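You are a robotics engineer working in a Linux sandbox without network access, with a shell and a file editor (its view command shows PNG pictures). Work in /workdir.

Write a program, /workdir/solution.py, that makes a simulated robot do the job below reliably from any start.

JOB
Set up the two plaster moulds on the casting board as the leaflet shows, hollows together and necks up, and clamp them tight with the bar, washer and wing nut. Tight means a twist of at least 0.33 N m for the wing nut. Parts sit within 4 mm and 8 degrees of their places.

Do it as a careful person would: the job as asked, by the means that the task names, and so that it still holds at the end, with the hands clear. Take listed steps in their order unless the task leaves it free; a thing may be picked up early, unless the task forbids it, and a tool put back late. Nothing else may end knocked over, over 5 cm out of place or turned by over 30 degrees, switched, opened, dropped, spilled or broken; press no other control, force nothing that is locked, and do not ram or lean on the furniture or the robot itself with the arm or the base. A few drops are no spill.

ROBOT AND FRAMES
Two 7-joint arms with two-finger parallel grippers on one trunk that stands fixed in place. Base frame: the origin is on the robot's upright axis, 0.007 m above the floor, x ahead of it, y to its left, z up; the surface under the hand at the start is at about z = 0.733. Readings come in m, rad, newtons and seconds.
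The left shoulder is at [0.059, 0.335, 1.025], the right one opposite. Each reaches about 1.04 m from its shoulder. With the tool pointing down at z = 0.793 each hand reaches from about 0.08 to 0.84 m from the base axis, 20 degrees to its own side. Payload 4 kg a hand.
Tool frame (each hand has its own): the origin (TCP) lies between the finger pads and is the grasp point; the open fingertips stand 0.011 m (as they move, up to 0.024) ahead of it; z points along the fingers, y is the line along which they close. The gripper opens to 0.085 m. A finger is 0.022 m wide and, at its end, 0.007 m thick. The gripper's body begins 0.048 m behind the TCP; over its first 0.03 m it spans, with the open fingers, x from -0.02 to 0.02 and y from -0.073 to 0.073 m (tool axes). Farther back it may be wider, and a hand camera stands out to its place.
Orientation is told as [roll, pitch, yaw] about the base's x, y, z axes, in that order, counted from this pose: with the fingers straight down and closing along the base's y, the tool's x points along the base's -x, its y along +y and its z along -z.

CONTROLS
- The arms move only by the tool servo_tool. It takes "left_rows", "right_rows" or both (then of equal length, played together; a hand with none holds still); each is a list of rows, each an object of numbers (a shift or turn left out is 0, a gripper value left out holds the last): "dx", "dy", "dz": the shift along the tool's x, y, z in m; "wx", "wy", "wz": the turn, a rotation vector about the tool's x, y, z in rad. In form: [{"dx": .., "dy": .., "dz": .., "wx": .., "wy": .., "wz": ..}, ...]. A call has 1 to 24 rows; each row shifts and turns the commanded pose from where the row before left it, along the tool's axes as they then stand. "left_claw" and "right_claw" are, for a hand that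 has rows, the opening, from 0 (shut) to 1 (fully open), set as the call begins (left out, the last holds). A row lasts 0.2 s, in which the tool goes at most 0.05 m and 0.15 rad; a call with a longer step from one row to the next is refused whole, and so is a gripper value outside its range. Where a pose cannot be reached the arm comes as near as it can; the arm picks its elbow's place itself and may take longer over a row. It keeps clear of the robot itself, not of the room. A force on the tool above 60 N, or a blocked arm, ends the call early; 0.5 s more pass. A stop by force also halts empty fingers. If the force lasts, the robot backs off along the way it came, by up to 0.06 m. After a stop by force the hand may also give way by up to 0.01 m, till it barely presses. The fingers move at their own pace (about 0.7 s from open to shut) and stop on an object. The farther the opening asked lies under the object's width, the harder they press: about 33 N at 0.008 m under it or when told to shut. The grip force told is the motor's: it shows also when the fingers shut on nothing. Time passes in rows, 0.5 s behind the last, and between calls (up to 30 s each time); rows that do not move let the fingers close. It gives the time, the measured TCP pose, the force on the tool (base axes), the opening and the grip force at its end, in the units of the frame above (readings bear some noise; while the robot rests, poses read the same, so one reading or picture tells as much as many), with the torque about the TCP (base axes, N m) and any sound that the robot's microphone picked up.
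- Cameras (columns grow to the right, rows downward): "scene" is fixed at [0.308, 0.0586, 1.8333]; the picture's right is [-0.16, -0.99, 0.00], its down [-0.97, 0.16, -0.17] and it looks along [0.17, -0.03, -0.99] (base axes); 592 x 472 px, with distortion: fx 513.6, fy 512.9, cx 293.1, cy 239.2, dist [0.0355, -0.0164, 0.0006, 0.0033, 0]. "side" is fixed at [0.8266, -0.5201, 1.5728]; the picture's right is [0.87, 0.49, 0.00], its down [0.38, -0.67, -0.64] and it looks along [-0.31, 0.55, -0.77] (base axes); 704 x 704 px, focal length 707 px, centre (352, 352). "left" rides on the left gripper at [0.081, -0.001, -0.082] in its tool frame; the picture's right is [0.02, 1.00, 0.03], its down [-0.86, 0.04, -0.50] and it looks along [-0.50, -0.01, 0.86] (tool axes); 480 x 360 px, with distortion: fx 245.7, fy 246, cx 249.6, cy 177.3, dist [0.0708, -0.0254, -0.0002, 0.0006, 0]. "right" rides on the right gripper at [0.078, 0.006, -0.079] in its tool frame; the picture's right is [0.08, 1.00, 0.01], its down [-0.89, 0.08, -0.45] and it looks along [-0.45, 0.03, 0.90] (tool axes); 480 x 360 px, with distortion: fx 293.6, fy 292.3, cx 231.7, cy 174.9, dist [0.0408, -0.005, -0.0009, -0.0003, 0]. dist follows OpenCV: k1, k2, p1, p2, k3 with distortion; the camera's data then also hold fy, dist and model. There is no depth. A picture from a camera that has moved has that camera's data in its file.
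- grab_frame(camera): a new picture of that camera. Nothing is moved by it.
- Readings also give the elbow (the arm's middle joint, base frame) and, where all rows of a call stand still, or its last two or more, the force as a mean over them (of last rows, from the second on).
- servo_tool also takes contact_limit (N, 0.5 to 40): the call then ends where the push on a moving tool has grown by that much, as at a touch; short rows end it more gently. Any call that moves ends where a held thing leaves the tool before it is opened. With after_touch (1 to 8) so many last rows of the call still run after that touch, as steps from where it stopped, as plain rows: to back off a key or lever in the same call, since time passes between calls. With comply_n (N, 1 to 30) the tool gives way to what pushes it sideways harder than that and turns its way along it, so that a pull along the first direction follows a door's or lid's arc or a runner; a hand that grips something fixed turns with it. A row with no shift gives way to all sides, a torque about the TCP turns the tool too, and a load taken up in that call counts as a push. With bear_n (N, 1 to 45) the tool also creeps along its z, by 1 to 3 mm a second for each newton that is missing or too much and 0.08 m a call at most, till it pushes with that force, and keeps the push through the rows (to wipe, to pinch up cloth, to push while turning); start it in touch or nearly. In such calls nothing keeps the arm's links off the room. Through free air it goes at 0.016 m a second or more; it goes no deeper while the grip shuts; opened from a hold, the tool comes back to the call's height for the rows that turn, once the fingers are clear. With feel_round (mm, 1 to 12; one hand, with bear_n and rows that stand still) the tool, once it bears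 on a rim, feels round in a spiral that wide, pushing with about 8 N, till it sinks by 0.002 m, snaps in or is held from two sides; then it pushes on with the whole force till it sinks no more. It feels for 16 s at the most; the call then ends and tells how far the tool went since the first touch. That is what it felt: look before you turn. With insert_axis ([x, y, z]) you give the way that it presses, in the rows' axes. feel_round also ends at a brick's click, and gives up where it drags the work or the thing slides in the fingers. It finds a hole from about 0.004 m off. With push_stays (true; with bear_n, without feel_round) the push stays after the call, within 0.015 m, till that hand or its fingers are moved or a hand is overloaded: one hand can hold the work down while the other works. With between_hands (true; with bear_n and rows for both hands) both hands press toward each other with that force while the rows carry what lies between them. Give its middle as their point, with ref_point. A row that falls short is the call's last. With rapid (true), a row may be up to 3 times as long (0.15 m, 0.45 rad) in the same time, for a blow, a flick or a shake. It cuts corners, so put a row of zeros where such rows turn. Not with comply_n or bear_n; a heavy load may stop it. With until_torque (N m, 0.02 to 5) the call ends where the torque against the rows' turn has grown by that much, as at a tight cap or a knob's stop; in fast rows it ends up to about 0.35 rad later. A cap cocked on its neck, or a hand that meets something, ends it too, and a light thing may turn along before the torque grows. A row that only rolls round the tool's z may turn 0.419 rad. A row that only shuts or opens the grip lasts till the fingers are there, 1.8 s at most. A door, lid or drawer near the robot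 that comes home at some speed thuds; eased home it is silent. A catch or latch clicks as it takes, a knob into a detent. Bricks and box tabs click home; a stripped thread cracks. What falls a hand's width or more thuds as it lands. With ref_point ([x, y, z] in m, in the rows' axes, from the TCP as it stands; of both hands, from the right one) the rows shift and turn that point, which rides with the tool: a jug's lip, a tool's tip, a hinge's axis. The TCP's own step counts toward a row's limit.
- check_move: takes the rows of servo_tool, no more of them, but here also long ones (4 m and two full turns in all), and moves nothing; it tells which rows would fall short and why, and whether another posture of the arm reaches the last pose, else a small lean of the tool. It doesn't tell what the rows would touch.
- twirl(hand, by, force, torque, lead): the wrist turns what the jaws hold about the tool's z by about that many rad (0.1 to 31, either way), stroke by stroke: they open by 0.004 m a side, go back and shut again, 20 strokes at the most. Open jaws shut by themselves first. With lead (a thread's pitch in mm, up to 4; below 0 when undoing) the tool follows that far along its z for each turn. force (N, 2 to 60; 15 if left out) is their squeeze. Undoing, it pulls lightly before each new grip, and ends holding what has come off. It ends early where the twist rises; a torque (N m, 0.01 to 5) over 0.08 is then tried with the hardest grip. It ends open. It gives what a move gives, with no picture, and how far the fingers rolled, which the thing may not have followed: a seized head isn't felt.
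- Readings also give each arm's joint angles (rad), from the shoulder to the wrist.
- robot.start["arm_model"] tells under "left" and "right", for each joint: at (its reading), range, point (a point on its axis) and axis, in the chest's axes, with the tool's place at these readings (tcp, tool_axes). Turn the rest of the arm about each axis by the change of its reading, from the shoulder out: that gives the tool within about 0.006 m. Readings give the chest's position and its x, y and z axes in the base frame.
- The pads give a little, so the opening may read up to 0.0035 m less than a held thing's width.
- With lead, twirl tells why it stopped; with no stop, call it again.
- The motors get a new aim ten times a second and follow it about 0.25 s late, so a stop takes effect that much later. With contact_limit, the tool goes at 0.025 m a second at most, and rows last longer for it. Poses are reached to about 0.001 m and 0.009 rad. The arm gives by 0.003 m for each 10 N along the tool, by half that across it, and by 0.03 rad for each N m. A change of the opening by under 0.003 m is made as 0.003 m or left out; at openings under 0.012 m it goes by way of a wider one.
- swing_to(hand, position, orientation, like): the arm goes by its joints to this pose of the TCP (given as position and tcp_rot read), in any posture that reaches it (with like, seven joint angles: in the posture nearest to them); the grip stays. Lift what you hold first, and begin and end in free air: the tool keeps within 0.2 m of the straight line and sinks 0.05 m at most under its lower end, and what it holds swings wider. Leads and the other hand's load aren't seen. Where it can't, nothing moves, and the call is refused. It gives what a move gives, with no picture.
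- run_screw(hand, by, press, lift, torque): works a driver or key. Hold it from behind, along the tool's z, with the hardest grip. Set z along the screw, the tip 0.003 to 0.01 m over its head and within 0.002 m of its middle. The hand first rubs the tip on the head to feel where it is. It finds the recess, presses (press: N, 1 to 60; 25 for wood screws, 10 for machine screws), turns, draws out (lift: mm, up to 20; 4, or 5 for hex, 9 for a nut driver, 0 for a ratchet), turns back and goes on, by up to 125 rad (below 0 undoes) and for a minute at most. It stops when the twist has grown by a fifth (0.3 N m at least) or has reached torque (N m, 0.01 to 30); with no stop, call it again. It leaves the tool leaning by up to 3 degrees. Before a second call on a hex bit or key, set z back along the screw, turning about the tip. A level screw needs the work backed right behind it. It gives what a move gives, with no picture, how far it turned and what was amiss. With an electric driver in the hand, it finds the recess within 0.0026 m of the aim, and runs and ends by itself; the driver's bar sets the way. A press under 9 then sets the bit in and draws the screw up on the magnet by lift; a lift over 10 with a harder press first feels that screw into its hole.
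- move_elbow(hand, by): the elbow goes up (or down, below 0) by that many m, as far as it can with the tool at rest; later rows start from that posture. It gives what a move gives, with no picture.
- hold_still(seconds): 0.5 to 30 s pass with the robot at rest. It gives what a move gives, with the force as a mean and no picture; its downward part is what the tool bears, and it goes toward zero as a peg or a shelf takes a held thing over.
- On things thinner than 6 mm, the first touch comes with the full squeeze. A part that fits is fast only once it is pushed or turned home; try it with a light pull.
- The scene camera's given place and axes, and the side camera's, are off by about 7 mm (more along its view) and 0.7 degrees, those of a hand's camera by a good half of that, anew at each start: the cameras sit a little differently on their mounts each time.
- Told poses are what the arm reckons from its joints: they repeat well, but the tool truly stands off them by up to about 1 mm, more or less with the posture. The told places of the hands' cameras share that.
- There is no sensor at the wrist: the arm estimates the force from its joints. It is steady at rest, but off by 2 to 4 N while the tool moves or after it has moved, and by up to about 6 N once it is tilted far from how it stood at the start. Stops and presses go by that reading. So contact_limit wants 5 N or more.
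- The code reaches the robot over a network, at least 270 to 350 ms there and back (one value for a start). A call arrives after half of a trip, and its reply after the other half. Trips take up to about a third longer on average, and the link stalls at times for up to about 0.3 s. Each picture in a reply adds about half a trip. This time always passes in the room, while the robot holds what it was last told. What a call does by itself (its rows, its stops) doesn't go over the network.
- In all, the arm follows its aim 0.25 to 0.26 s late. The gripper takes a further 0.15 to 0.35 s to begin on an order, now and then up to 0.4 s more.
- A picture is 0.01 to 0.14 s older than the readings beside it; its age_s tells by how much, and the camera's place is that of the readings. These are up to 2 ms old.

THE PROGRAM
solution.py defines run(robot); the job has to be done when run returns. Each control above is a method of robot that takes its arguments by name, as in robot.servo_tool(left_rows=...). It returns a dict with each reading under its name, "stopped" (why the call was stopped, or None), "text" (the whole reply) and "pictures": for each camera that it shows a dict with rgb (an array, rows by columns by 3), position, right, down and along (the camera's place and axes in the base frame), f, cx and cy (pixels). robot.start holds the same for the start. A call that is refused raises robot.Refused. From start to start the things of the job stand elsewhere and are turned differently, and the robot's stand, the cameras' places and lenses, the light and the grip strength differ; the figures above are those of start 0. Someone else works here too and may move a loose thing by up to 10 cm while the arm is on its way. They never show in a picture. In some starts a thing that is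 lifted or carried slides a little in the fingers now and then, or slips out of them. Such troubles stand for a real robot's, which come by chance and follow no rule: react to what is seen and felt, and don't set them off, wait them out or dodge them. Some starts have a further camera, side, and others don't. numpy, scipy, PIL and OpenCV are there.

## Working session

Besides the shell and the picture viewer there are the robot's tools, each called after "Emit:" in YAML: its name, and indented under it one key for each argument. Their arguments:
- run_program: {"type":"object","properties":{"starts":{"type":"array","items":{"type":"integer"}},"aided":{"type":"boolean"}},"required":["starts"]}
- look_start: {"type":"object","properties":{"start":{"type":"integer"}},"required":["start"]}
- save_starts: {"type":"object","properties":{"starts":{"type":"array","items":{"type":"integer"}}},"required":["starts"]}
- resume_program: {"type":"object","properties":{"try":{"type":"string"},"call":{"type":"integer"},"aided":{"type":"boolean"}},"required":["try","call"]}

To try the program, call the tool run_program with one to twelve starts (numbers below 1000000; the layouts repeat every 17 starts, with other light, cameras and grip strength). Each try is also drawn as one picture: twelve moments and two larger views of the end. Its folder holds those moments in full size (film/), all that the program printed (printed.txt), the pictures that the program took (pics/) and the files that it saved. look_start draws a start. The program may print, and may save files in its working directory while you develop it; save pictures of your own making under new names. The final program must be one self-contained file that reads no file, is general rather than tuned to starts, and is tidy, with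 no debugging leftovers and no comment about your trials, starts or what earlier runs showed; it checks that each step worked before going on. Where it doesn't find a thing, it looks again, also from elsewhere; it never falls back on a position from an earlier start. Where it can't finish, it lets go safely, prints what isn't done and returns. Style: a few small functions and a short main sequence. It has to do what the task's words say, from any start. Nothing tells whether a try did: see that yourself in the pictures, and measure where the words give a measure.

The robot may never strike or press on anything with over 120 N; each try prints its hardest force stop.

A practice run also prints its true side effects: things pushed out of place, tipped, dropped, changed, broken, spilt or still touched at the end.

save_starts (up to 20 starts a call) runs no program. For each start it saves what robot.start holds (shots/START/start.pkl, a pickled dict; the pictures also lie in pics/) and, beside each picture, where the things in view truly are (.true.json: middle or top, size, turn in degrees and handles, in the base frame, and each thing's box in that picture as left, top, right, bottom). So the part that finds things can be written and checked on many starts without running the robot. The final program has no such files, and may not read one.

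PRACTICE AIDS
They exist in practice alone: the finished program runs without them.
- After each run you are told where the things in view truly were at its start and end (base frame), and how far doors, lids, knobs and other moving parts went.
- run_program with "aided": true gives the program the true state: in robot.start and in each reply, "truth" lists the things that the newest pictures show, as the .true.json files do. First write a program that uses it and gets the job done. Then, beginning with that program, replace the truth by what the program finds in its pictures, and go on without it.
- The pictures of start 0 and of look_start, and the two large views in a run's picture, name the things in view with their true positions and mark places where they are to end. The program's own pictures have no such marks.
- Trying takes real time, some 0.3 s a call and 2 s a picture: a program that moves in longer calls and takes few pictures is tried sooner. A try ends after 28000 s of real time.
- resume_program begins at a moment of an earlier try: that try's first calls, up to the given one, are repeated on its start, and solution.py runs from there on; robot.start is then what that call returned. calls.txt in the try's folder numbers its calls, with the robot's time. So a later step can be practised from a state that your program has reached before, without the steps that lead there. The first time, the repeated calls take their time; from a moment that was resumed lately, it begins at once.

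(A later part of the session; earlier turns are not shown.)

```bash
cd /workdir && ls && wc -l src/*.py dev/*.py && cat src/a_geometry.py src/b_shape.py
```

```text
dev
pics
runs
shots
solution.py
src
start0
   67 src/a_geometry.py
  180 src/b_shape.py
  161 src/d_view.py
  275 src/e_search.py
  119 src/f_arm.py
  133 src/g_plan.py
  172 src/h_bench.py
  181 src/i_work.py
   47 dev/base.py
    8 dev/build.py
    5 dev/cam.py
   41 dev/collect.py
   89 dev/hooks.py
   26 dev/lib.py
   72 dev/measure.py
   10 dev/mont.py
   26 dev/t_board.py
   26 dev/t_parts.py
   35 dev/t_plan.py
   11 dev/truth.py
 1684 total
"""Sets up two plaster moulds on the casting board and clamps them with bar, washer and wing nut.

Things are found by fitting their edges to the pictures of the hand cameras. A pose is a 4 x 4 matrix in the
base frame; a part's own frame has its origin in the middle of its underside.
"""
import dataclasses
import functools
import itertools

import cv2
import numpy as np
from scipy.spatial.transform import Rotation

MM = 1e-3
UP = np.array([0.0, 0.0, 1.0])


# ---------------------------------------------------------------- poses

def shift(x=0.0, y=0.0, z=0.0):
    pose = np.eye(4)
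    pose[:3, 3] = x, y, z
    return pose


def turn(x=0.0, y=0.0, z=0.0):
    pose = np.eye(4)
    pose[:3, :3] = cv2.Rodrigues(np.array([x, y, z], float))[0]
    return pose


def nudge(six):
    return shift(*six[:3]) @ turn(*six[3:6])


def level(x, y, z, yaw=0.0):
    return shift(x, y, z) @ turn(z=yaw)


def inv(pose):
    return np.linalg.inv(pose)


def apply(pose, points):
    return np.asarray(points) @ pose[:3, :3].T + pose[:3, 3]


def rotvec(pose):
    return Rotation.from_matrix(pose[:3, :3]).as_rotvec()


def yaw_of(pose):
    return np.arctan2(pose[1, 0], pose[0, 0])


def norm(vectors):
    return np.linalg.norm(vectors, axis=-1)


def unit(vectors):
    return vectors / np.maximum(norm(vectors), 1e-12)[..., None]


def dot(a, b):
    return np.sum(a * b, -1)


# ---------------------------------------------------------------- shapes

BLOCK_RESTS = [(0, 90), (90, 0), (0, 180)]


class Shape:
    """Points on a thing's edges, with the faces that meet there, and boxes that fill it. Drawn in mm."""

    def __init__(self, name, size, stuff, period, rests=(), pits=()):
        self.name, self.stuff = name, stuff
        self.size = np.array(size) * MM
        self.period = period                # the smallest turn about z that leaves it looking the same
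        self.rests = [turn(*np.radians(rest)) for rest in [(0, 0), *rests]]     # how it can lie on the table
        self.pits = np.array(pits, float).reshape(-1, 3) * MM                   # mouths of holes that look dark
        self.edges = np.zeros((0, 4, 3))    # point, direction, two face normals
        self.smooth = np.zeros(0, bool)     # edges that show in outline only
        self.boxes = np.zeros((0, 2, 3))
        self.pinches = []

    def pinch(self, yaw, width, height, bite, cost=0.0):
        """It can be held across y, turned by yaw, at this height, with the fingertips up to bite beyond."""
        self.pinches.append((yaw, np.array([width, height, bite]) * MM, cost))
        return self

    def edge(self, a, b, face1, face2, smooth=False):
        count = int(np.ceil(norm(b - a) / max(1.5, self.size.max() / MM / 45)))
        rows = [[(a + (b - a) * (i + 0.5) / count) * MM, unit(b - a), face1, face2] for i in range(count)]
        self.edges = np.concatenate([self.edges, rows])
        self.smooth = np.append(self.smooth, [smooth] * count)

    def wall(self, feet, heads, rounded=False):
        """A wall between two outlines, with the material on their left."""
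        faces = unit(np.cross(feet[1:] - feet[:-1], heads[:-1] - feet[:-1]))
        lid = np.round(unit(heads.mean(0) - feet.mean(0)))
        for i, face in enumerate(faces):
            self.edge(heads[i], heads[i + 1], face, lid)
            self.edge(feet[i], feet[i + 1], face, -lid)
            if i or np.allclose(feet[0], feet[-1]):
                self.edge(feet[i], heads[i], face, faces[i - 1], rounded)
        return self

    def line(self, outline, face=UP):
        for a, b in zip(outline, outline[1:]):
            self.edge(a, b, face, face)
        return self

    def fill(self, length, width, low, high, x=0.0, y=0.0):
        box = [[x - length / 2, y - width / 2, low], [x + length / 2, y + width / 2, high]]
        self.boxes = np.concatenate([self.boxes, np.array([box]) * MM])
        return self

    def block(self, length, width, low, high, x=0.0, y=0.0):
        self.wall(rectangle(length, width, low, x, y), rectangle(length, width, high, x, y))
        return self.fill(length, width, low, high, x, y)

    def cone(self, radius, low, top_radius, high):
        for a, b in ((1.84, 0.76), (1.4, 1.4), (0.76, 1.84)):
            self.fill(a * top_radius, b * top_radius, low, high)
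        return self.wall(circle(radius, low), circle(top_radius, high), rounded=True)

    def without(self, where):
        keep = ~where(*(self.edges[:, 0].T / MM))
        self.edges, self.smooth = self.edges[keep], self.smooth[keep]
        return self

    def rescale(self, factor):
        for lengths in (self.size, self.boxes, self.pits, self.edges[:, 0], *(pinch[1] for pinch in self.pinches)):
            lengths *= factor

    def middle(self, pose):
        return apply(pose, [0, 0, self.size[2] / 2])


class Thing:
    """A shape at a pose, with how well the pictures bore that out."""

    def __init__(self, shape, pose, score=0.0):
        self.shape, self.pose, self.score = shape, pose, score

    def middle(self):
        return self.shape.middle(self.pose)


def rectangle(length, width, z, x=0.0, y=0.0):
    corners = np.array([[-1, -1, 0], [1, -1, 0], [1, 1, 0], [-1, 1, 0], [-1, -1, 0]])
    return corners * [length / 2, width / 2, 0] + [x, y, z]


def circle(radius, z, x=0.0, share=1.0):
    angles = np.linspace(-np.pi, np.pi, int(24 * share) + 1) * share
    return np.column_stack([x + radius * np.cos(angles), radius * np.sin(angles), z + 0 * angles])


def board_shape():
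    board = Shape("casting board", (256, 120, 175.6), "wood", np.pi).block(254.5, 118.8, 0, 19.4)
    for x in (-66, 66):
        for side in (-1, 1):
            board.block(56.1, 6.2, 19.4, 26.6, x, 32.7 * side).block(6.2, 40.2, 19.4, 26.6, x + 43.7 * side)
    return board.cone(3.4, 22, 3.4, 130).cone(4.1, 130, 4.1, 173).line(circle(11.2, 22)).line(circle(3, 175.5))


def foot_shape():
    foot = Shape("mould foot", (76, 54, 25), "white", np.pi, BLOCK_RESTS)
    foot.wall(rectangle(76, 54, 0), rectangle(76, 54, 25)).line(rectangle(64.2, 42.3, 25)).line(circle(11, 15.6))
    for side in (-1, 1):
        foot.fill(76, 5.8, 15, 25, y=24.1 * side).fill(5.8, 54, 15, 25, x=35.1 * side)
    return foot.fill(76, 54, 0, 15).pinch(0, 54, 18, 8).pinch(np.pi / 2, 76, 18, 8, cost=0.5)


def half_shape():
    """The hollow faces -x."""
    half = Shape("mould half", (38, 54, 85.3), "white", 2 * np.pi, [*BLOCK_RESTS, (0, -90), (-90, 0)])
    half.block(38.1, 54.2, 9.4, 75.7).fill(29.3, 36.6, 0, 85.3, -4.4)
    half.wall(rectangle(29.3, 36.6, 0, -4.4), rectangle(31.8, 41.5, 9.4, -3.15))
    half.wall(rectangle(31.8, 41.5, 75.7, -3.15), rectangle(29.3, 36.6, 85.3, -4.4))
    half.without(lambda x, y, z: (x < -19) & (np.abs(y) < np.where(z > 85, 8, np.where(z < 0.1, 12, 20.5))))
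    half.line(circle(7.9, 85.3, -19, 0.5)).line(circle(12, 0, -19, 0.5), -UP)
    vase = ((12, 0), (15, 10), (17.3, 22), (17.8, 34), (13.7, 51), (7.5, 63), (6.5, 74), (7.9, 85.3))
    for side in (-1, 1):
        half.line(np.array([[-19.05, radius * side, z] for radius, z in vase]), np.array([-1, 0, 0]))
    for height, cost in ((64, 0.0), (42, 0.3), (21, 0.5)):
        half.pinch(0, 54.2, height, 10, cost)
    return half.pinch(np.pi / 2, 38.1, 64, 10, cost=0.5)


def collar_shape():
    collar = Shape("mould collar", (76, 54, 34.8), "white", np.pi, BLOCK_RESTS, pits=[0, 0, 34.8])
    collar.block(76, 54, 0, 25).cone(12.5, 25, 11.1, 34.8).line(circle(7.7, 34.8)).line(rectangle(64.2, 42.3, 0), -UP)
    return collar.pinch(0, 54, 14, 10).pinch(np.pi / 2, 76, 14, 10, cost=0.5)


def bar_shape():
    bar = Shape("clamp bar", (196, 42, 14), "wood", np.pi, pits=[[-66, 0, 7], [66, 0, 7]]).block(196.1, 42.2, 0, 13.8)
    for z, face in ((13.8, UP), (0, -UP)):
        bar.line(circle(4.55, z), face).line(circle(13.5, z, -66), face).line(circle(13.5, z, 66), face)
    return bar.pinch(0, 42.2, 8, 5.5)


def washer_shape():
    washer = Shape("washer", (28, 28, 9), "dark", 0.0, pits=circle(1.5, 7)[::6]).cone(14, 0, 14, 8.8)
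    for yaw in np.arange(8) * np.pi / 8:
        washer.pinch(yaw, 27.5, 5, 3.3)
    return washer.line(circle(4.5, 8.2)).line(circle(4.5, 0), -UP)


def nut_shape():
    """The wings spread along y."""
    nut = Shape("wing nut", (19, 45.4, 23.7), "steel", np.pi, [(0, 115)]).cone(9.5, 0, 7.7, 12)
    nut.line(circle(4.2, 0), -UP).line(circle(4.2, 12))
    wing = np.array([[0, 8.8, 2.5], [0, 11.3, 2.5], [0, 22.7, 13], [0, 22, 21], [0, 20.5, 23], [0, 18, 23.7],
                     [0, 12.5, 21.8], [0, 7.3, 12]])
    for outline, y in ((wing, 1), (wing[::-1] * [1, -1, 1], -1)):
        nut.wall(outline - [2, 0, 0], outline + [2, 0, 0], rounded=True)
        nut.fill(4, 9, 13, 21.5, y=17.2 * y).fill(4, 8.5, 8.5, 15, y=13.3 * y).fill(4, 6, 4, 12, y=9.8 * y)
    return nut.pinch(0, 45.4, 17, 8)


def finger_shape():
    """The edges of the open fingers that the hand's camera sees, in the tool frame."""
    fingers = Shape("fingers", (22, 30, 38), "dark", np.pi)
    for side in (-1, 1):
        for line in ([[-10.85, 42.6, -24], [-10.85, 42.6, 7]], [[-8, 42.6, 11.15], [8, 42.6, 11.15]]):
            fingers.line(np.array(line) * [1, side, 1], np.array([0, -side, 0]))
        for line in ([[11, 44.05, -24], [11, 44.05, 7]], [[11, 49.25, 7], [11, 49.25, -26.15], [11, 44.3, -26.15]]):
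            fingers.line(np.array(line) * [1, side, 1], np.array([1, 0, 0]))
    return fingers


def leaflet_shape():
    """Its origin is the middle of its front edge, from which it leans back along +x."""
    leaflet = Shape("leaflet", (193, 420, 120), "white", 2 * np.pi)
    for k in range(1, 27):
        leaflet.fill(193 - 5.1 * k, 419, 10 * k - 10, 10 * k, x=96.5 + 2.55 * k)
    return leaflet.line(np.array([[61, 210, 121.0], [0, 210, 1], [0, -210, 1], [61, -210, 121]]))


def corners(boxes):
    return np.stack([np.where(pick, boxes[:, 0], boxes[:, 1]) for pick in itertools.product((0, 1), repeat=3)], 1)
```

```bash
cd /workdir && cat src/d_view.py src/e_search.py
```

```text
# ---------------------------------------------------------------- fitting shapes to pictures

class View:
    """One picture of a hand's camera, with the camera's pose and the hand that shows in it."""

    def __init__(self, picture, arm):
        self.rgb = np.asarray(picture["rgb"])
        self.told = shift(*picture["position"])
        axes = np.column_stack([picture["right"], picture["down"], picture["along"]])
        self.told[:3, :3] = Rotation.from_matrix(axes).as_matrix()
        self.arm, self.pose = arm, self.told @ arm.correction
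        self.focal = np.array([picture["f"], picture.get("fy", picture["f"])])
        self.centre = np.array([picture["cx"], picture["cy"]]) - 0.5
        self.dist = np.array(picture.get("dist", np.zeros(5)), float)
        self.tone = cv2.GaussianBlur(np.log(self.rgb.astype(np.float32) + 30), (0, 0), 0.7)
        self.tool, self.maps = arm.pose, {}
        self.near = [(hand_boxes(arm.opening, 2.5 * MM)[:7], arm.pose)]     # the hand and what it holds
        coarse = np.mgrid[:self.rgb.shape[1]:8, :self.rgb.shape[0]:8].T
        self.free = np.float32(~self.covered(self.pose[:3, 3] + self.rays(coarse))).reshape(coarse.shape[:2])

    def pixels(self, points):
        """Where points given in the camera's frame show."""
        flat = points[..., :2] / np.maximum(points[..., 2:], 1e-3)
        flat = np.clip(flat, -1.5, 1.5)
        x, y = flat[..., 0], flat[..., 1]
        k1, k2, p1, p2 = self.dist[:4]
        r = x * x + y * y
        gain = 1 + k1 * r + k2 * r * r
        bent = [x * gain + 2 * p1 * x * y + p2 * (r + 2 * x * x), y * gain + p1 * (r + 2 * y * y) + 2 * p2 * x * y]
        return np.stack(bent, -1) * self.focal + self.centre

    def project(self, points):
        return self.pixels(apply(inv(self.pose), points))

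    def rays(self, pixels):
        flat = (np.array(pixels, float).reshape(-1, 1, 2) - self.centre) / self.focal
        flat = cv2.undistortPoints(flat, np.eye(3), self.dist)[:, 0]
        return np.column_stack([flat, np.ones(len(flat))]) @ self.pose[:3, :3].T

    def inside(self, pixels, margin=3):
        return np.all((pixels > margin) & (pixels < np.array(self.rgb.shape[1::-1]) - 1 - margin), axis=-1)

    def offside(self, point):
        """How far a point shows from the picture's clearest part, above the fingers."""
        return norm(self.project(point) / self.rgb.shape[1::-1] - [0.5, 0.3])

    def covered(self, points, others=()):
        eye = self.pose[:3, 3]
        return np.any([hidden(apply(inv(pose), eye), apply(inv(pose), points), boxes)
                       for boxes, pose in [*self.near, *((t.shape.boxes, t.pose) for t in others)]], 0)

    def shows(self, shape, pose, others=()):
        """The share of a shape that is in the picture and not behind other things."""
        probes = apply(pose, shape.edges[::len(shape.edges) // 40, 0])
        inside = self.inside(self.project(probes))
        return np.mean(inside & ~self.covered(probes, others)) if inside.any() else 0.0

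    def sample(self, pixels, image=None):
        pixels = pixels.astype(np.float32)
        return cv2.remap(self.tone if image is None else image, pixels[..., 0], pixels[..., 1], cv2.INTER_LINEAR,
                         borderMode=cv2.BORDER_REPLICATE)


def hand_boxes(opening, margin=0.0):
    """Fingertips, finger links, palm, wrist and camera, as boxes in the tool frame."""
    half, tip = opening / 2 / MM, tip_ahead(opening) / MM
    finger = [[[-11, half, tip - 38], [11, half + 8, tip]],
              [[-8, half + 6, tip - 38], [8, half + 14, tip - 10]],
              [[-14, half + 2, tip - 62], [14, half + 27, tip - 36]]]
    mirrored = [[[a[0], -b[1], a[2]], [b[0], -a[1], b[2]]] for a, b in finger]
    body = [[[-20, -73, -110], [20, 73, -48]], [[-40, -45, -330], [40, 45, -72]],
            [[30, -22, -125], [103, 22, -72]], [[30, -50, -190], [85, 50, -125]], [[-75, -75, -385], [75, 75, -250]]]
    return np.array(finger + mirrored + body, float) * MM + np.array([[-margin], [margin]])


def tip_ahead(opening):
    """How far the fingertips stand ahead of the TCP."""
    return np.sqrt(0.057 ** 2 - (opening / 2 - 0.005) ** 2) - 0.0325


def hidden(eye, points, boxes):
    """Which points lie behind one of the boxes, seen from the eye."""
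    def behind(points, boxes):
        rays = np.ascontiguousarray((points - eye + 1e-12).T)[:, None]
        a, b = np.ascontiguousarray((boxes + [[0.1 * MM], [-0.1 * MM]] - eye).transpose(1, 2, 0))[..., None] / rays
        enter, leave = np.minimum(a, b).max(0), np.maximum(a, b).min(0)
        return ((enter < leave) & (enter < 1) & (leave > 0)).any(0)

    result = behind(points, np.array([[boxes[:, 0].min(0, initial=1), boxes[:, 1].max(0, initial=-1)]]))
    result[result.copy()] = behind(points[result], boxes)
    return result


def facing_edges(shape, eye, every=1):
    """The edge points of a shape, with their directions, that show from an eye in its own frame."""
    edges, smooth = shape.edges[::every], shape.smooth[::every]
    facing = np.einsum("nkj,nj->nk", edges[:, 2:], eye - edges[:, 0]) > 0
    edges = edges[np.where(smooth, facing[:, 0] != facing[:, 1], facing.any(1))]
    return edges[~hidden(eye, edges[:, 0], shape.boxes), :2]


def visible_edges(view, shape, pose, others=()):
    """The edge points that the view shows, with their pixels and normals."""
    edges = facing_edges(shape, apply(inv(pose), view.pose[:3, 3]))
    points = apply(pose, [edges[:, 0], edges[:, 0] + 0.1 * MM * edges[:, 1]])
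    pixels, ahead = view.project(points)
    keep = view.inside(pixels) & (~view.covered(points[0], others) | (shape.name == "fingers"))
    return edges[keep, 0], pixels[keep], unit(ahead - pixels)[keep, ::-1] * [1, -1]


def edge_strength(view, pixels, normals, reach):
    """The picture's contrast across each edge, at every half pixel from -reach to reach."""
    steps = np.arange(-reach - 0.5, reach + 0.75, 0.5)
    line = pixels[:, None] + normals[:, None] * steps[:, None]
    along = (normals[:, ::-1] * [1, -1])[:, None]
    tone = sum(view.sample(line + k * along) for k in (-1, 0, 1)) / 3
    return norm(tone[:, 2:] - tone[:, :-2])


def match_edges(view, shape, pose, others, reach):
    """For each visible edge point: the point, the nearest clear edge in the picture, its normal, a weight."""
    points, pixels, normals = visible_edges(view, shape, pose, others)
    if not len(points):
        return points, pixels, normals, np.zeros(0)
    strength = edge_strength(view, pixels, normals, reach)
    left, middle, right = strength[:, :-2], strength[:, 1:-1], strength[:, 2:]
    steps = np.arange(-reach + 0.5, reach - 0.25, 0.5)
    peaks = middle * (middle >= left) * (middle > right)
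    best = (np.arange(len(points)), np.argmax(peaks / (peaks + 0.2) * np.exp(-(steps / reach) ** 2), 1))
    bend = np.minimum(left[best] - 2 * middle[best] + right[best], -1e-6)
    offset = steps[best[1]] + np.clip(0.25 * (left[best] - right[best]) / bend, -0.25, 0.25)
    return points, pixels + normals * offset[:, None], normals, np.clip((peaks[best] - 0.02) / 0.12, 0, 1)


def fit(sightings, place, spread, reaches=(8, 5, 3, 2, 2), start=None):
    """Finds the numbers x that lay the shapes' edges on those in the pictures.

    A sighting is (view, shape, things that may hide it); place(x) gives each sighting's pose, and spread how far
    each number is expected to lie from zero. Returns x and the share of the edges that was found.
    """
    spread = np.array(spread, float)
    x = np.zeros(len(spread)) if start is None else np.array(start, float)

    def misses(x):
        return [np.sum((view.project(apply(pose, points)) - found) * normals, 1)
                for (view, _, _), pose, (points, found, normals, _) in zip(sightings, place(x), matches)]

    for reach in reaches:
        matches = [match_edges(view, shape, pose, others, reach)
                   for (view, shape, others), pose in zip(sightings, place(x))]
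        clear = np.concatenate([match[3] for match in matches])
        miss = np.concatenate(misses(x))
        slopes = np.column_stack([(np.concatenate(misses(x + step)) - miss) / 1e-3 for step in np.diag(spread) * 1e-3])
        change = np.zeros(len(x))
        for width in (reach, reach / 2, reach / 4, reach / 4):
            weighted = slopes.T * (clear / (1 + ((miss + slopes @ change) / width) ** 2) ** 2)
            change = -np.linalg.solve(weighted @ slopes + np.eye(len(x)), weighted @ miss + x / spread)
        x += change * spread
    return x, np.sum(np.sqrt(clear) * np.exp(-np.concatenate(misses(x)) ** 2)) / max(len(clear), 30)


# ---------------------------------------------------------------- searching pictures

LIKELY = {"wood": 0.55, "white": 0.48, "steel": 0.46, "dark": 0.3}      # the likeness from which a thing counts as seen
CERTAIN = 0.66
FOUND = 0.3         # the share of its edges from which a fitted thing counts as seen
ROUGH_TABLE = 0.735


def stuff_map(view, stuff):
    """How much each pixel looks like that material, from 0 to 1, judged against the dark table."""
    if not view.maps:
        rgb = cv2.GaussianBlur(view.rgb.astype(np.float32) + 4, (0, 0), 0.8)
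        low, high = np.percentile(rgb.mean(2), [20, 45])
        rgb /= rgb[(rgb.mean(2) >= low) & (rgb.mean(2) <= high)].mean(0)
        wood = np.clip((rgb[..., 0] / rgb[..., 2] - 1.2) / 0.2, 0, 1)
        dark = np.clip((1.75 - rgb.mean(2)) / 0.45, 0, 1)
        contrast = cv2.morphologyEx(view.tone.mean(2), cv2.MORPH_GRADIENT, np.ones((3, 3)))
        view.maps = {"wood": wood, "white": (1 - dark) * (1 - wood), "dark": dark * (1 - wood), "steel": 1 - wood,
                     "busy": np.clip(contrast / 0.2, 0, 1) ** 2}
    return view.maps[stuff]


def direction_maps(tone):
    """How clearly an edge lies near each cell, for eight directions of its normal."""
    du, dv = (cv2.Sobel(tone, cv2.CV_32F, *order, scale=1 / 8) for order in ((1, 0), (0, 1)))
    across = np.array([np.sum((du * np.cos(a) + dv * np.sin(a)) ** 2, 2) for a in np.arange(8) * np.pi / 8])
    along = np.roll(across, 4, 0)
    maps = np.maximum(across - 2 * along, 0) / (across + along + 0.025 ** 2)
    return [(one + cv2.dilate(one, np.ones((3, 3)))) / 2 for one in maps]


def tile_layers(view, stuff, centre, cell, half, others):
    """The view on a level grid: edges by direction, the material, the background, what shows at all, and pits."""
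    def grid(fine):
        ticks = ((np.arange((2 * half + 1) * fine) + 0.5) / fine - half - 0.5) * cell
        return centre + np.stack([*np.meshgrid(ticks, ticks), np.zeros((len(ticks),) * 2)], -1)

    eye, points, size = view.pose[:3, 3], grid(1).reshape(-1, 3), (2 * half + 1,) * 2
    pixels = view.project(grid(int(np.clip(np.ceil(cell * view.focal[0] / norm(centre - eye)), 1, 4))))
    tone, material, dark = (cv2.resize(view.sample(pixels, image), size, interpolation=cv2.INTER_AREA)
                            for image in (view.tone, stuff_map(view, stuff), stuff_map(view, "dark")))
    shown = (view.inside(view.project(points)) & ~view.covered(points, others)).reshape(size)
    known = view.covered(2 * points - eye, others).reshape(size)
    pit = np.clip((cv2.blur(tone, (half | 1,) * 2) - tone).mean(2) / 0.15 - 0.5, 0, 1)
    return np.array([*direction_maps(tone), material, np.maximum(dark, 0.7 * known), shown, pit], np.float32) * shown


def tile_marks(eye, shape, pose, centre, cell):
    """The layers and cells in which a shape's edges, its material and its background should show."""
    def flat(points):
        return eye + (points - eye) * (centre[2] - eye[2]) / np.minimum(points[:, 2:] - eye[2], -MM)

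    own_eye = apply(inv(pose), eye)
    edges = facing_edges(shape, own_eye, every=len(shape.edges) // 260 + 1)
    points = flat(apply(pose, edges[:, 0]))
    normals = np.cross(UP, unit(flat(apply(pose, edges[:, 0] + 0.1 * MM * edges[:, 1])) - points))
    flanks = np.concatenate([(points + normals * side * shape.size.max())[::2] for side in (-0.06, 0.06)])
    inner = hidden(own_eye, apply(inv(pose), 2 * flanks - eye), shape.boxes)
    directions = np.round(np.arctan2(normals[:, 1], normals[:, 0]) / np.pi * 8).astype(int) % 8
    pits = (11, flat(apply(pose, shape.pits))) if len(shape.pits) and pose[2, 2] > 0.9 else (10, points[::8])
    return [(layer, np.round((spots - centre)[:, :2].T / cell).astype(int))
            for layer, spots in ((directions, points), (8, flanks[inner]), (9, flanks[~inner]), pits)]


def clearest(views, shape, pose, others):
    """Up to three views that show the place best."""
    ranked = sorted(views, key=lambda view: view.offside(pose[:3, 3]))
    return list(itertools.islice((view for view in ranked if view.shows(shape, pose, others) > 0.3), 3))


def tile_scores(views, shape, poses, centre, cell, cells, others):
    """From 0 to 1, how well the clearest views bear out each pose, shifted by up to so many cells."""
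    margin = int(0.75 * norm(shape.size) / cell)
    found, shown = np.zeros((2, len(poses), 4, 2 * cells + 1, 2 * cells + 1), np.float32)
    needed = np.ones((len(poses), 4, 1, 1))
    for view in clearest(views, shape, poses[0], others):
        layers = tile_layers(view, shape.stuff, centre, cell, cells + margin, others)
        windows = np.lib.stride_tricks.sliding_window_view(layers, found.shape[2:], axis=(1, 2))
        for i, pose in enumerate(poses):
            for k, (layer, spots) in enumerate(tile_marks(view.pose[:3, 3], shape, pose, centre, cell)):
                u, v = np.clip(spots + margin, 0, 2 * margin)
                found[i, k] += windows[layer, v, u].sum(0)
                shown[i, k] += windows[10, v, u].sum(0)
                needed[i, k] = 0.7 * len(u) + 0.1
    return np.prod(np.minimum(found / np.maximum(shown, needed) * np.reshape([1, 1.4, 1.1, 2], (4, 1, 1)), 1), 1)


def middle_of(shape, pose):
    """The point over a shape's middle at the height of most edges that show from above."""
    middle = shape.middle(pose)
    return np.append(middle[:2], np.median(apply(pose, facing_edges(shape, apply(inv(pose), middle + UP))[:, 0])[:, 2]))


def looks_like(views, stuff, points):
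    """How far the views show that material at an array of points, from -1 to 1; 0 where none shows the point."""
    total = count = 0
    for view in views:
        pixels = view.project(points)
        shown = view.inside(pixels) * view.sample(pixels / 8, view.free)
        total, count = total + shown * (2 * view.sample(pixels, stuff_map(view, stuff)) - 1), count + shown
    return total / np.maximum(count, 1)


def likely_spots(views, shape, height, others, most):
    """The places, clear of the other things, where something of the shape's size and material stands out."""
    cell, small = 4 * MM, shape.stuff in ("dark", "steel")
    grid = np.mgrid[0.17:0.92:cell, -0.7:0.7:cell, :1].T[0] + UP * height
    total, count = np.zeros((2, *grid.shape[:2]), np.float32)
    for view in views:
        pixels = view.project(grid)
        shown = view.inside(pixels)
        shown[shown.copy()] = ~view.covered(2 * grid[shown] - view.pose[:3, 3], others)
        shown = cv2.erode(np.float32(shown), np.ones((3, 3)))
        total += shown * view.sample(pixels, stuff_map(view, "busy" if small else shape.stuff))
        count += shown
    width = np.median(shape.size) / 3 / cell
    near, around = (cv2.GaussianBlur(total, (0, 0), w) / (cv2.GaussianBlur(count, (0, 0), w) + doubt)
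                    for w, doubt in ((width, 0.5), (2.5 * width, 0.01)))
    likely = near - around
    peaks = (likely == cv2.dilate(likely, np.ones((int(4 * width) | 1,) * 2))) & (likely > (0.02 if small else 0.08))
    return grid[peaks][np.argsort(-likely[peaks])[:most]]


def search(views, shape, rest, spot, others=()):
    """The likeliest poses near a spot of a shape that rests so, turned any way."""
    cell, cells, middle = max(shape.size.max() / 40, 1.2 * MM), 12, middle_of(shape, rest)
    period = shape.period if abs(rest[2, 2]) > 0.99 else 2 * np.pi
    centre = np.append(spot[:2], middle[2])
    poses = [level(*centre, yaw) @ shift(*-middle) @ rest for yaw in np.arange(0, period or 0.1, np.pi / 20)]
    scores = tile_scores(views, shape, poses, centre, cell, cells, others)
    by_yaw = scores.max((1, 2))
    tops = (by_yaw >= np.maximum(np.roll(by_yaw, 1), np.roll(by_yaw, -1))) & (by_yaw > max(0.85 * by_yaw.max(), 0.15))
    return [shift(*(np.array(cv2.minMaxLoc(scores[k])[3]) - cells) * cell) @ poses[k]
            for k in sorted(np.flatnonzero(tops), key=lambda k: -by_yaw[k])[:4]]


def twin(shape, pose, like):
    """Of the poses in which the shape looks the same as in this one, the nearest to like."""
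    spin = yaw_of(inv(pose) @ like)
    return pose @ turn(z=np.round(spin / shape.period) * shape.period if shape.period else spin)


def apart(shape, pose, other):
    """About how far the points of a shape move between two poses."""
    swung = norm(rotvec(inv(twin(shape, pose, other)) @ other)) * shape.size[:2].max() / 2
    return norm(shape.middle(pose) - shape.middle(other)) + swung


def likeness(views, shape, pose, others=()):
    """From 0 to 1, how well the views bear out that the shape lies there."""
    return tile_scores(views, shape, [pose], middle_of(shape, pose), max(shape.size.max() / 80, MM), 0, others).max()


def settle(views, shape, pose, others=(), rise=0.5 * MM, reaches=(5, 3, 2, 2)):
    """Refines a pose on the table."""
    def place(x):
        return [shift(*(pose[:3, 3] + x[:3])) @ turn(z=x[3]) @ shift(*-pose[:3, 3]) @ pose] * len(views)

    views = clearest(views, shape, pose, others)
    spread = [0.01, 0.01, rise, 0.2 if shape.period or pose[2, 2] < 0.9 else 1e-4]
    return place(fit([(view, shape, others) for view in views], place, spread, reaches)[0])[0] if views else pose


def resting(shape, rest, height):
    """The pose in which a shape, turned so, lies at that height with its middle over the origin."""
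    return shift(*-shape.middle(rest)[:2], height - apply(rest, shape.edges[:, 0])[:, 2].min()) @ rest


def overlap(thing, other):
    """Whether much of the thing lies inside the other one's outer bounds."""
    points = apply(inv(other.pose) @ thing.pose, thing.shape.edges[::4, 0])
    low, high = other.shape.boxes[:, 0].min(0), other.shape.boxes[:, 1].max(0)
    return np.all((points > low - [0, 0, 0.02]) & (points < high + [0, 0, 0.02]), 1).mean() > 0.1


def guesses(views, shape, rest, spots, others):
    """Things of that shape, resting so near the spots, that the views may show, each with its likeness."""
    poses = [settle(views, shape, pose, others) for spot in spots for pose in search(views, shape, rest, spot, others)]
    return [Thing(shape, pose, likeness(views, shape, pose, others)) for pose in poses]


def find_things(views, wanted, table, others):
    """Finds as many of the wanted shapes on the table as the views show, the plainest first."""
    found, wanted = [], list(wanted)
    for stuff, any_rest in itertools.product(LIKELY, (False, True)):
        enough = LIKELY[stuff] if any_rest else CERTAIN
        count, known, tried = sum(shape.stuff == stuff for shape in wanted), others + found, []
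        for shape in (shape for shape in dict.fromkeys(wanted) if shape.stuff == stuff and (any_rest or count > 1)):
            for rest in (resting(shape, rest, table) for rest in shape.rests[:None if any_rest else 1]):
                spots = likely_spots(views, shape, middle_of(shape, rest)[2], known, count + 7)
                tried += guesses(views, shape, rest, spots, known)
        for thing in sorted(tried, key=lambda thing: -thing.score):
            if thing.score > enough and thing.shape in wanted and not any(overlap(thing, t) for t in others + found):
                found.append(thing)
                wanted.remove(thing.shape)
    return found


def find_leaflet(views, leaflet, table):
    """Tries poses of the leaflet for bare table just outside its outline and none inside."""
    outline = leaflet.edges[::5]
    inward = unit(np.cross(outline[:, 1], [0.89, 0, -0.45]))
    random, best = np.random.default_rng(0), np.array([0.7, 0.0, 0.0])
    for spread, count, gap in (([0.35, 0.5, 0.7], 20000, 0.04), ([0.05, 0.12, 0.2], 4000, 0.015),
                               ([0.02, 0.03, 0.05], 2000, 0.005)):
        x, y, yaw = (best + random.uniform(-1, 1, (count, 3)) * spread).T[..., None]
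        score = 0
        for weight, depth in ((0.4, -gap), (-0.3, gap), (-0.3, 0.08)):
            a, b, c = (outline[:, 0] + depth * inward).T
            points = [x + a * np.cos(yaw) - b * np.sin(yaw), y + a * np.sin(yaw) + b * np.cos(yaw), table + c + 0 * x]
            score = score + weight * looks_like(views, "dark", np.stack(points, -1)).mean(1)
        best = np.hstack([x, y, yaw])[np.argmax(score)]
    return level(best[0], best[1], table, best[2]) if score.max() > 0.4 else None


def find_board(views, board):
    """The board's pose, roughly, while the table's height and the cameras' exact places aren't known yet."""
    poses = [settle(views, board, pose, rise=0.02, reaches=(8, 6, 4, 3))
             for spot in likely_spots(views, board, ROUGH_TABLE + 0.02, (), 5) for rise in (-0.012, 0.012)
             for pose in search(views, board, shift(z=ROUGH_TABLE + rise), spot)]
    score, pose = max(((likeness(views, board, pose), pose) for pose in poses), key=lambda p: p[0], default=(0, None))
    return pose if score > 0.25 else None


def calibrate(views, arms, board, pose):
    """Fits the cameras' places on the hands to the board and the open fingers.

    Returns the board's pose, its size against the drawing, and the share of edges that was found.
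    """
    def place(x):
        for arm, six in zip(arms, x[5:17].reshape(2, 6)):
            arm.correction = nudge(six)
        for view, slack in zip(views, x[17:].reshape(-1, 3)):
            view.pose = shift(*slack) @ view.told @ view.arm.correction
        tools = [shift(*slack) @ view.tool for view, slack in zip(views, x[17:].reshape(-1, 3))]
        return [pose @ level(*x[:4]) @ np.diag([1 + x[4]] * 3 + [1])] * len(views) + tools

    sightings = [(view, shape, ()) for shape in (board, finger_shape()) for view in views]
    spread = [0.01, 0.01, 0.015, 0.1, 0.07] + ([3 * MM] * 3 + [0.006] * 3) * 2 + [0.15 * MM] * 3 * len(views)
    x, _ = fit(sightings[:len(views)], place, spread, (14, 10, 8, 6, 4, 3, 2))
    x, share = fit(sightings, place, spread, (3, 3, 2, 2), start=x)
    place(x)
    return pose @ level(*x[:4]), 1 + x[4], share


def track(views, group, others):
    """Refits things that move as one on the level; returns the share of their edges that was found."""
    root, poses = group[0].pose, [thing.pose for thing in group]
    sightings = [(view, thing.shape, [t for t in others if t is not thing]) for view in views for thing in group]

    def place(x):
        return [root @ level(*x) @ inv(root) @ pose for pose in poses] * len(views)

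    x, share = fit(sightings, place, [3 * MM, 3 * MM, 0.05 * MM, 0.03], (6, 4, 3, 2, 2))
    if share > FOUND:
        for thing, pose in zip(group, place(x)):
            thing.pose = pose
    return share


def held_pose(view, shape, grasp):
    """Refits the tool's pose on a held shape, which may have slid or swung between the pads."""
    def place(x):
        return [view.tool @ shift(z=0.01) @ nudge(x) @ shift(z=-0.01) @ inv(grasp)]

    best, spread = (0.0, None), [5 * MM, 0.2 * MM, 5 * MM, 0.004, 0.1, 0.004]
    for pitch, across, out in itertools.product((0, -0.15, 0.15), (0, -5 * MM, 5 * MM), (0, 4 * MM, 8 * MM, -4 * MM)):
        x, share = fit([(view, shape, ())], place, spread, (8, 6, 4, 3, 2, 2), [across, 0, out, 0, pitch, 0])
        best = max(best, (share, x), key=lambda pair: pair[0])
        if share > 0.6:
            break
    log("   held", shape.name, "share %.2f" % best[0], best[1] * 1000)  # DEV
    return inv(place(best[1])[0]) @ view.tool if best[0] > FOUND else None
```

```bash
cd /workdir && cat src/f_arm.py src/g_plan.py
```

```text
# ---------------------------------------------------------------- the arms

DOWN = np.diag([-1.0, 1.0, -1.0, 1.0])
UPPER_ARM, FOREARM, HAND = 0.4208, 0.3143, 0.3095
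WIDE_OPEN = 0.085


class Stuck(Exception):
    """The job can't go on."""


class Dropped(Exception):
    """The held thing has left the fingers."""


class Arm:
    def __init__(self, robot, name):
        self.robot, self.name = robot, name
        self.side = 1 if name == "left" else -1
        self.shoulder = np.add(robot.start["chest position"], robot.start["arm_model"][name]["point"][1])
        self.correction = np.eye(4)     # how its camera sits against the told place
        self.holding = 0.0              # the width of what it holds
        self.read(robot.start)

    def read(self, reply):
        """Takes in a reply's readings; the commanded pose is taken to be the measured one."""
        self.pose = shift(*reply[self.name + "_position"])
        self.pose[:3, :3] = Rotation.from_euler("xyz", reply[self.name + "_tcp_rot"]).as_matrix() @ DOWN[:3, :3]
        self.aim = self.pose.copy()
        self.opening = reply[self.name + "_opening"]
        self.joints = reply[self.name + "_joint angles"]
        self.reply = reply
        if self.opening < self.holding - 8 * MM:
            self.holding = 0.0
            raise Dropped

    def call(self, control, **arguments):
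        self.read(getattr(self.robot, control)(hand=self.name, **arguments))

    def posture(self, poses):
        """The joint angles, with the elbow up, for a tool pose or an array of them."""
        wrist = poses[..., :3, 3] - HAND * poses[..., :3, 2] - self.shoulder
        span, way = np.minimum(norm(wrist), UPPER_ARM + FOREARM - 1e-6)[..., None], unit(wrist)
        along = np.minimum((UPPER_ARM ** 2 - FOREARM ** 2 + span ** 2) / (2 * span), UPPER_ARM)
        upper = along * way + np.sqrt(UPPER_ARM ** 2 - along ** 2) * unit(UP - way * way[..., 2:])
        fore, upper, elbow_axis = unit(span * way - upper), unit(upper), unit(np.cross(UP, way))
        wrist_axis = np.cross(fore, poses[..., :3, 2])
        x, y, z = (dot(fore, poses[..., :3, k]) for k in range(3))
        return np.array([-self.side * np.arctan2(way[..., 1], way[..., 0]),
                         np.arctan2(dot(upper, np.cross(elbow_axis, UP)), upper[..., 2]),
                         0 * x, np.arccos(np.clip(dot(upper, fore), -1, 1)),
                         self.side * np.arctan2(dot(np.cross(elbow_axis, wrist_axis), fore), dot(elbow_axis, wrist_axis)),
                         np.arccos(np.clip(z, -1, 1)), -self.side * np.arctan2(y, x)])

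    def strain(self, poses):
        """A cost for how near tool poses bring the joints to their limits; infinite out of reach."""
        swivel, _, _, elbow, twist, bend, roll = np.abs(self.posture(poses))
        cost = np.maximum(0.75 - elbow, 0) + np.maximum(elbow - 2.3, 0) + 2 * np.maximum(roll - 2.75, 0)
        within = (swivel < 2) & (elbow > 0.48) & (elbow < 2.45) & (twist < 2.6) & (bend > 0.25) & (bend < 1.9)
        return np.where(within, cost, np.inf)

    def leaned(self, pose):
        """The pose, tilted about the TCP as little as brings it within reach."""
        axis = unit(np.cross(UP, pose[:3, 3] - self.shoulder)) @ pose[:3, :3]
        tilted = (pose @ turn(*(axis * angle)) for angle in sorted(np.linspace(-0.7, 0.7, 57), key=abs))
        return next((other for other in tilted if self.strain(other) < np.inf), pose)

    def swing(self, goal):
        """Goes to the goal by the joints, ending with the elbow up; failing that, in a straight line."""
        angles = Rotation.from_matrix((goal @ DOWN)[:3, :3]).as_euler("xyz")
        try:
            self.call("swing_to", position=goal[:3, 3].tolist(), orientation=angles.tolist(),
                      like=np.clip(self.posture(goal), -2.9, 2.9).tolist())
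        except self.robot.Refused:
            self.move(goal)

    def move(self, goal, step=0.03, swing=0.12, opening=None, **options):
        """Moves in a straight line; tells whether it got there without a stop."""
        way, spin = goal[:3, 3] - self.aim[:3, 3], rotvec(inv(self.aim) @ goal)
        count = int(max(norm(way) / step, norm(spin) / swing)) + 1
        poses = [shift(*(way * t)) @ self.aim @ turn(*(spin * t)) for t in np.linspace(0, 1, count + 1)]
        steps = [inv(a) @ b for a, b in zip(poses, poses[1:])]
        if not self.play([[*step[:3, 3], *rotvec(step)] for step in steps], opening, **options):
            return False
        miss = inv(self.pose) @ goal
        arrived = norm(miss[:3, 3]) < 3 * MM and norm(rotvec(miss)) < 0.03
        if arrived:
            self.aim = self.pose @ nudge(0.5 * np.concatenate([miss[:3, 3], rotvec(miss)]))
        return arrived

    def play(self, steps, opening=None, **options):
        """Plays rows of shifts and turns in the tool's axes; tells whether they ran without a stop."""
        rows = [dict(zip(("dx", "dy", "dz", "wx", "wy", "wz"), map(float, step))) for step in steps]
        if opening is not None:
            options[self.name + "_claw"] = float(np.clip(opening / WIDE_OPEN, 0, 1))
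        for first in range(0, len(rows), 24):
            self.read(self.robot.servo_tool(**{self.name + "_rows": rows[first:first + 24]}, **options))
            if self.reply["stopped"]:
                return False
        return True

    def creep(self, goal, step=0.02, force=7):
        """Moves slowly, and stops at a touch."""
        return self.move(goal, step, contact_limit=force)

    def grip(self, width):
        """Shuts on a thing of that width; tells whether it is there."""
        self.play([np.zeros(6)], width - 0.012)
        self.holding = width if abs(self.opening + MM - width) < 3.5 * MM else 0.0
        return self.holding > 0

    def release(self, opening):
        self.holding = 0.0
        self.play([np.zeros(6)], opening)

    def look(self):
        return View(self.robot.grab_frame(camera=self.name)["pictures"][self.name], self)


# ---------------------------------------------------------------- choosing grasps

class Relief:
    """The height of what stands at each spot of the table, a little widened."""
    CELL = 2 * MM

    def __init__(self, things, table):
        self.table, self.heights = table, np.full((900, 600), table, np.float32)
        boxes = [box for thing in things for box in apply(thing.pose, corners(thing.shape.boxes))]
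        for box in sorted(boxes, key=lambda box: box[:, 2].max()):
            cv2.fillConvexPoly(self.heights, cv2.convexHull(self.cells(box)), box[:, 2].max())
        self.heights[:, :int(0.16 / self.CELL)] = 0.89      # the robot's own chest
        self.heights = cv2.dilate(self.heights, np.ones((3, 3)))

    def cells(self, points):
        return np.clip(np.round(points[..., :2] / self.CELL) + [0, 450], 0, [599, 899]).astype(np.int32)

    def at(self, points, values=None):
        column, row = self.cells(points).T
        return (self.heights if values is None else values)[row, column]

    def admits(self, tool, width, gap):
        """Whether the hand can come down to there, with that gap beside a thing of that width."""
        points = apply(tool, hand_points(width, gap))
        return np.all(points[:, 2] > self.at(points) + 0.8 * MM)

    def room(self, area):
        """How far each spot lies from anything that stands and from the rim of the area."""
        inside = cv2.fillConvexPoly(np.zeros(self.heights.shape, np.uint8), cv2.convexHull(self.cells(area)), 1)
        return cv2.distanceTransform(inside * (self.heights < self.table + MM), cv2.DIST_L2, 5) * self.CELL


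@functools.cache
def hand_points(width, gap):
    """Points all over the hand as it shuts from the gap to the width, with a margin behind the fingertips."""
    opening = min(width + 2 * gap, WIDE_OPEN + 0.01)
    points = []
    for low, high in [*hand_boxes(width)[:6], *hand_boxes(opening)[:6], *hand_boxes(width, 5 * MM)[6:]]:
        counts = np.ceil((high - low) / (9 * MM)).astype(int)
        grid = np.array(list(itertools.product(*(np.linspace(0, 1, count + 1) for count in counts))))
        points.append(low + (high - low) * grid[((grid == 0) | (grid == 1)).any(1)])
    return np.concatenate(points)


@functools.cache
def grasps_of(shape):
    """Tool poses on the shape from all sides and at several depths, with their widths and costs."""
    grasps = []
    for yaw, (width, height, bite), cost in shape.pinches:
        depths = [(shift(aside, 0, bite - back - tip_ahead(width)), cost + 30 * back + 10 * abs(aside))
                  for back in np.arange(0, bite + 1.2 * MM, 1.2 * MM) for aside in (0, -5 * MM, 5 * MM)]
        for flip, pitch in itertools.product((0, np.pi), np.radians(np.arange(0, 360, 5))):
            approach = level(0, 0, height, yaw + flip) @ turn(y=pitch) @ DOWN
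            if apply(inv(approach @ depths[0][0]), shape.edges[:, 0])[:, 2].min() > -0.044:
                grasps += [(approach @ depth, width, price) for depth, price in depths]
    return tuple(map(np.array, zip(*grasps)))


def effort(arm, tools, widths, table):
    """The cost of each tool pose: infinite where the fingers don't close level, or the hand meets the table."""
    sideways, across, down = tools[:, 2, :3].T
    tilt = np.arccos(np.clip(-down, -1, 1))
    lowest = np.min([tip_ahead(widths) * down - 0.011 * abs(sideways),
                     -0.067 * down - 0.045 * sideways, -0.067 * down + 0.108 * sideways], 0)
    fine = (abs(across) < 0.15) & (tilt < 1.25) & (tools[:, 2, 3] + lowest > table + 0.8 * MM)
    cost = np.full(len(tools), np.inf)
    cost[fine] = arm.strain(tools[fine]) + 0.3 * tilt[fine] + 0.5 * tilt[fine] ** 2
    return cost


@dataclasses.dataclass
class Move:
    """One carry: which arm takes which thing, how, and where to."""
    cost: float
    arm: Arm
    thing: Thing
    grasp: np.ndarray       # the tool's pose in the thing's frame
    width: float
    gap: float              # between each open finger and the thing
    goal: np.ndarray
    seat: object = None


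def cheapest(moves):
    return min((move for move in moves if move), key=lambda move: move.cost, default=None)


def best_move(arms, relief, thing, goals, onward=lambda goal: 0.0, held=None):
    """The cheapest way to carry a thing to one of the goals, each a cost and a pose, or None.

    onward(goal) is the cost of going on from there; held is the move by which the thing is in the hand already.
    """
    grasps, widths, costs = (held.grasp[None], np.array([held.width]), 0) if held else grasps_of(thing.shape)
    best, bound = None, np.inf

    @functools.cache
    def gap(k):
        fitting = (gap for gap in (9 * MM, 4 * MM) if held or relief.admits(thing.pose @ grasps[k], widths[k], 1.3 * gap))
        return next(fitting, 0)

    for arm in [held.arm] if held else arms:
        taking = np.zeros(1) if held else costs + effort(arm, thing.pose @ grasps, widths, relief.table)
        for price, goal in goals:
            usable, later = np.flatnonzero(taking + price < bound), None
            totals = taking[usable] + price + effort(arm, goal @ grasps[usable], widths[usable], relief.table)
            for total, k in sorted(zip(totals[totals < bound], usable[totals < bound])):
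                if total + (later or 0) >= bound:
                    break
                if not gap(k):
                    taking[k] = np.inf
                elif relief.admits(goal @ grasps[k], widths[k], 4 * MM if held else 6 * MM):
                    later = onward(goal) if later is None else later
                    total += later + 0.3 * (gap(k) < 5 * MM)
                    if total < bound:
                        best, bound = Move(total, arm, thing, grasps[k], widths[k], gap(k), goal), total
    return best


def free_places(relief, area, shape, rests):
    """Poses in which the shape can be let go on free parts of the table, each with a cost."""
    room = relief.room(area)
    left, places = np.minimum(room, 0.1), []
    for _ in range(14):
        column, row = cv2.minMaxLoc(left + room / 100)[3]
        cv2.circle(left, (column, row), 40, -1, -1)
        for rest, yaw in itertools.product(rests, np.arange(12) * np.pi / 6):
            pose = level(column * relief.CELL, (row - 450) * relief.CELL, 0, yaw) @ resting(shape, rest, relief.table)
            around = relief.at(apply(pose, shape.edges[::3, 0]), room).min()
            if around > 0.012:
                places.append((8 * max(0.07 - around, 0), pose))
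    return sorted(places, key=lambda place: place[0])
```

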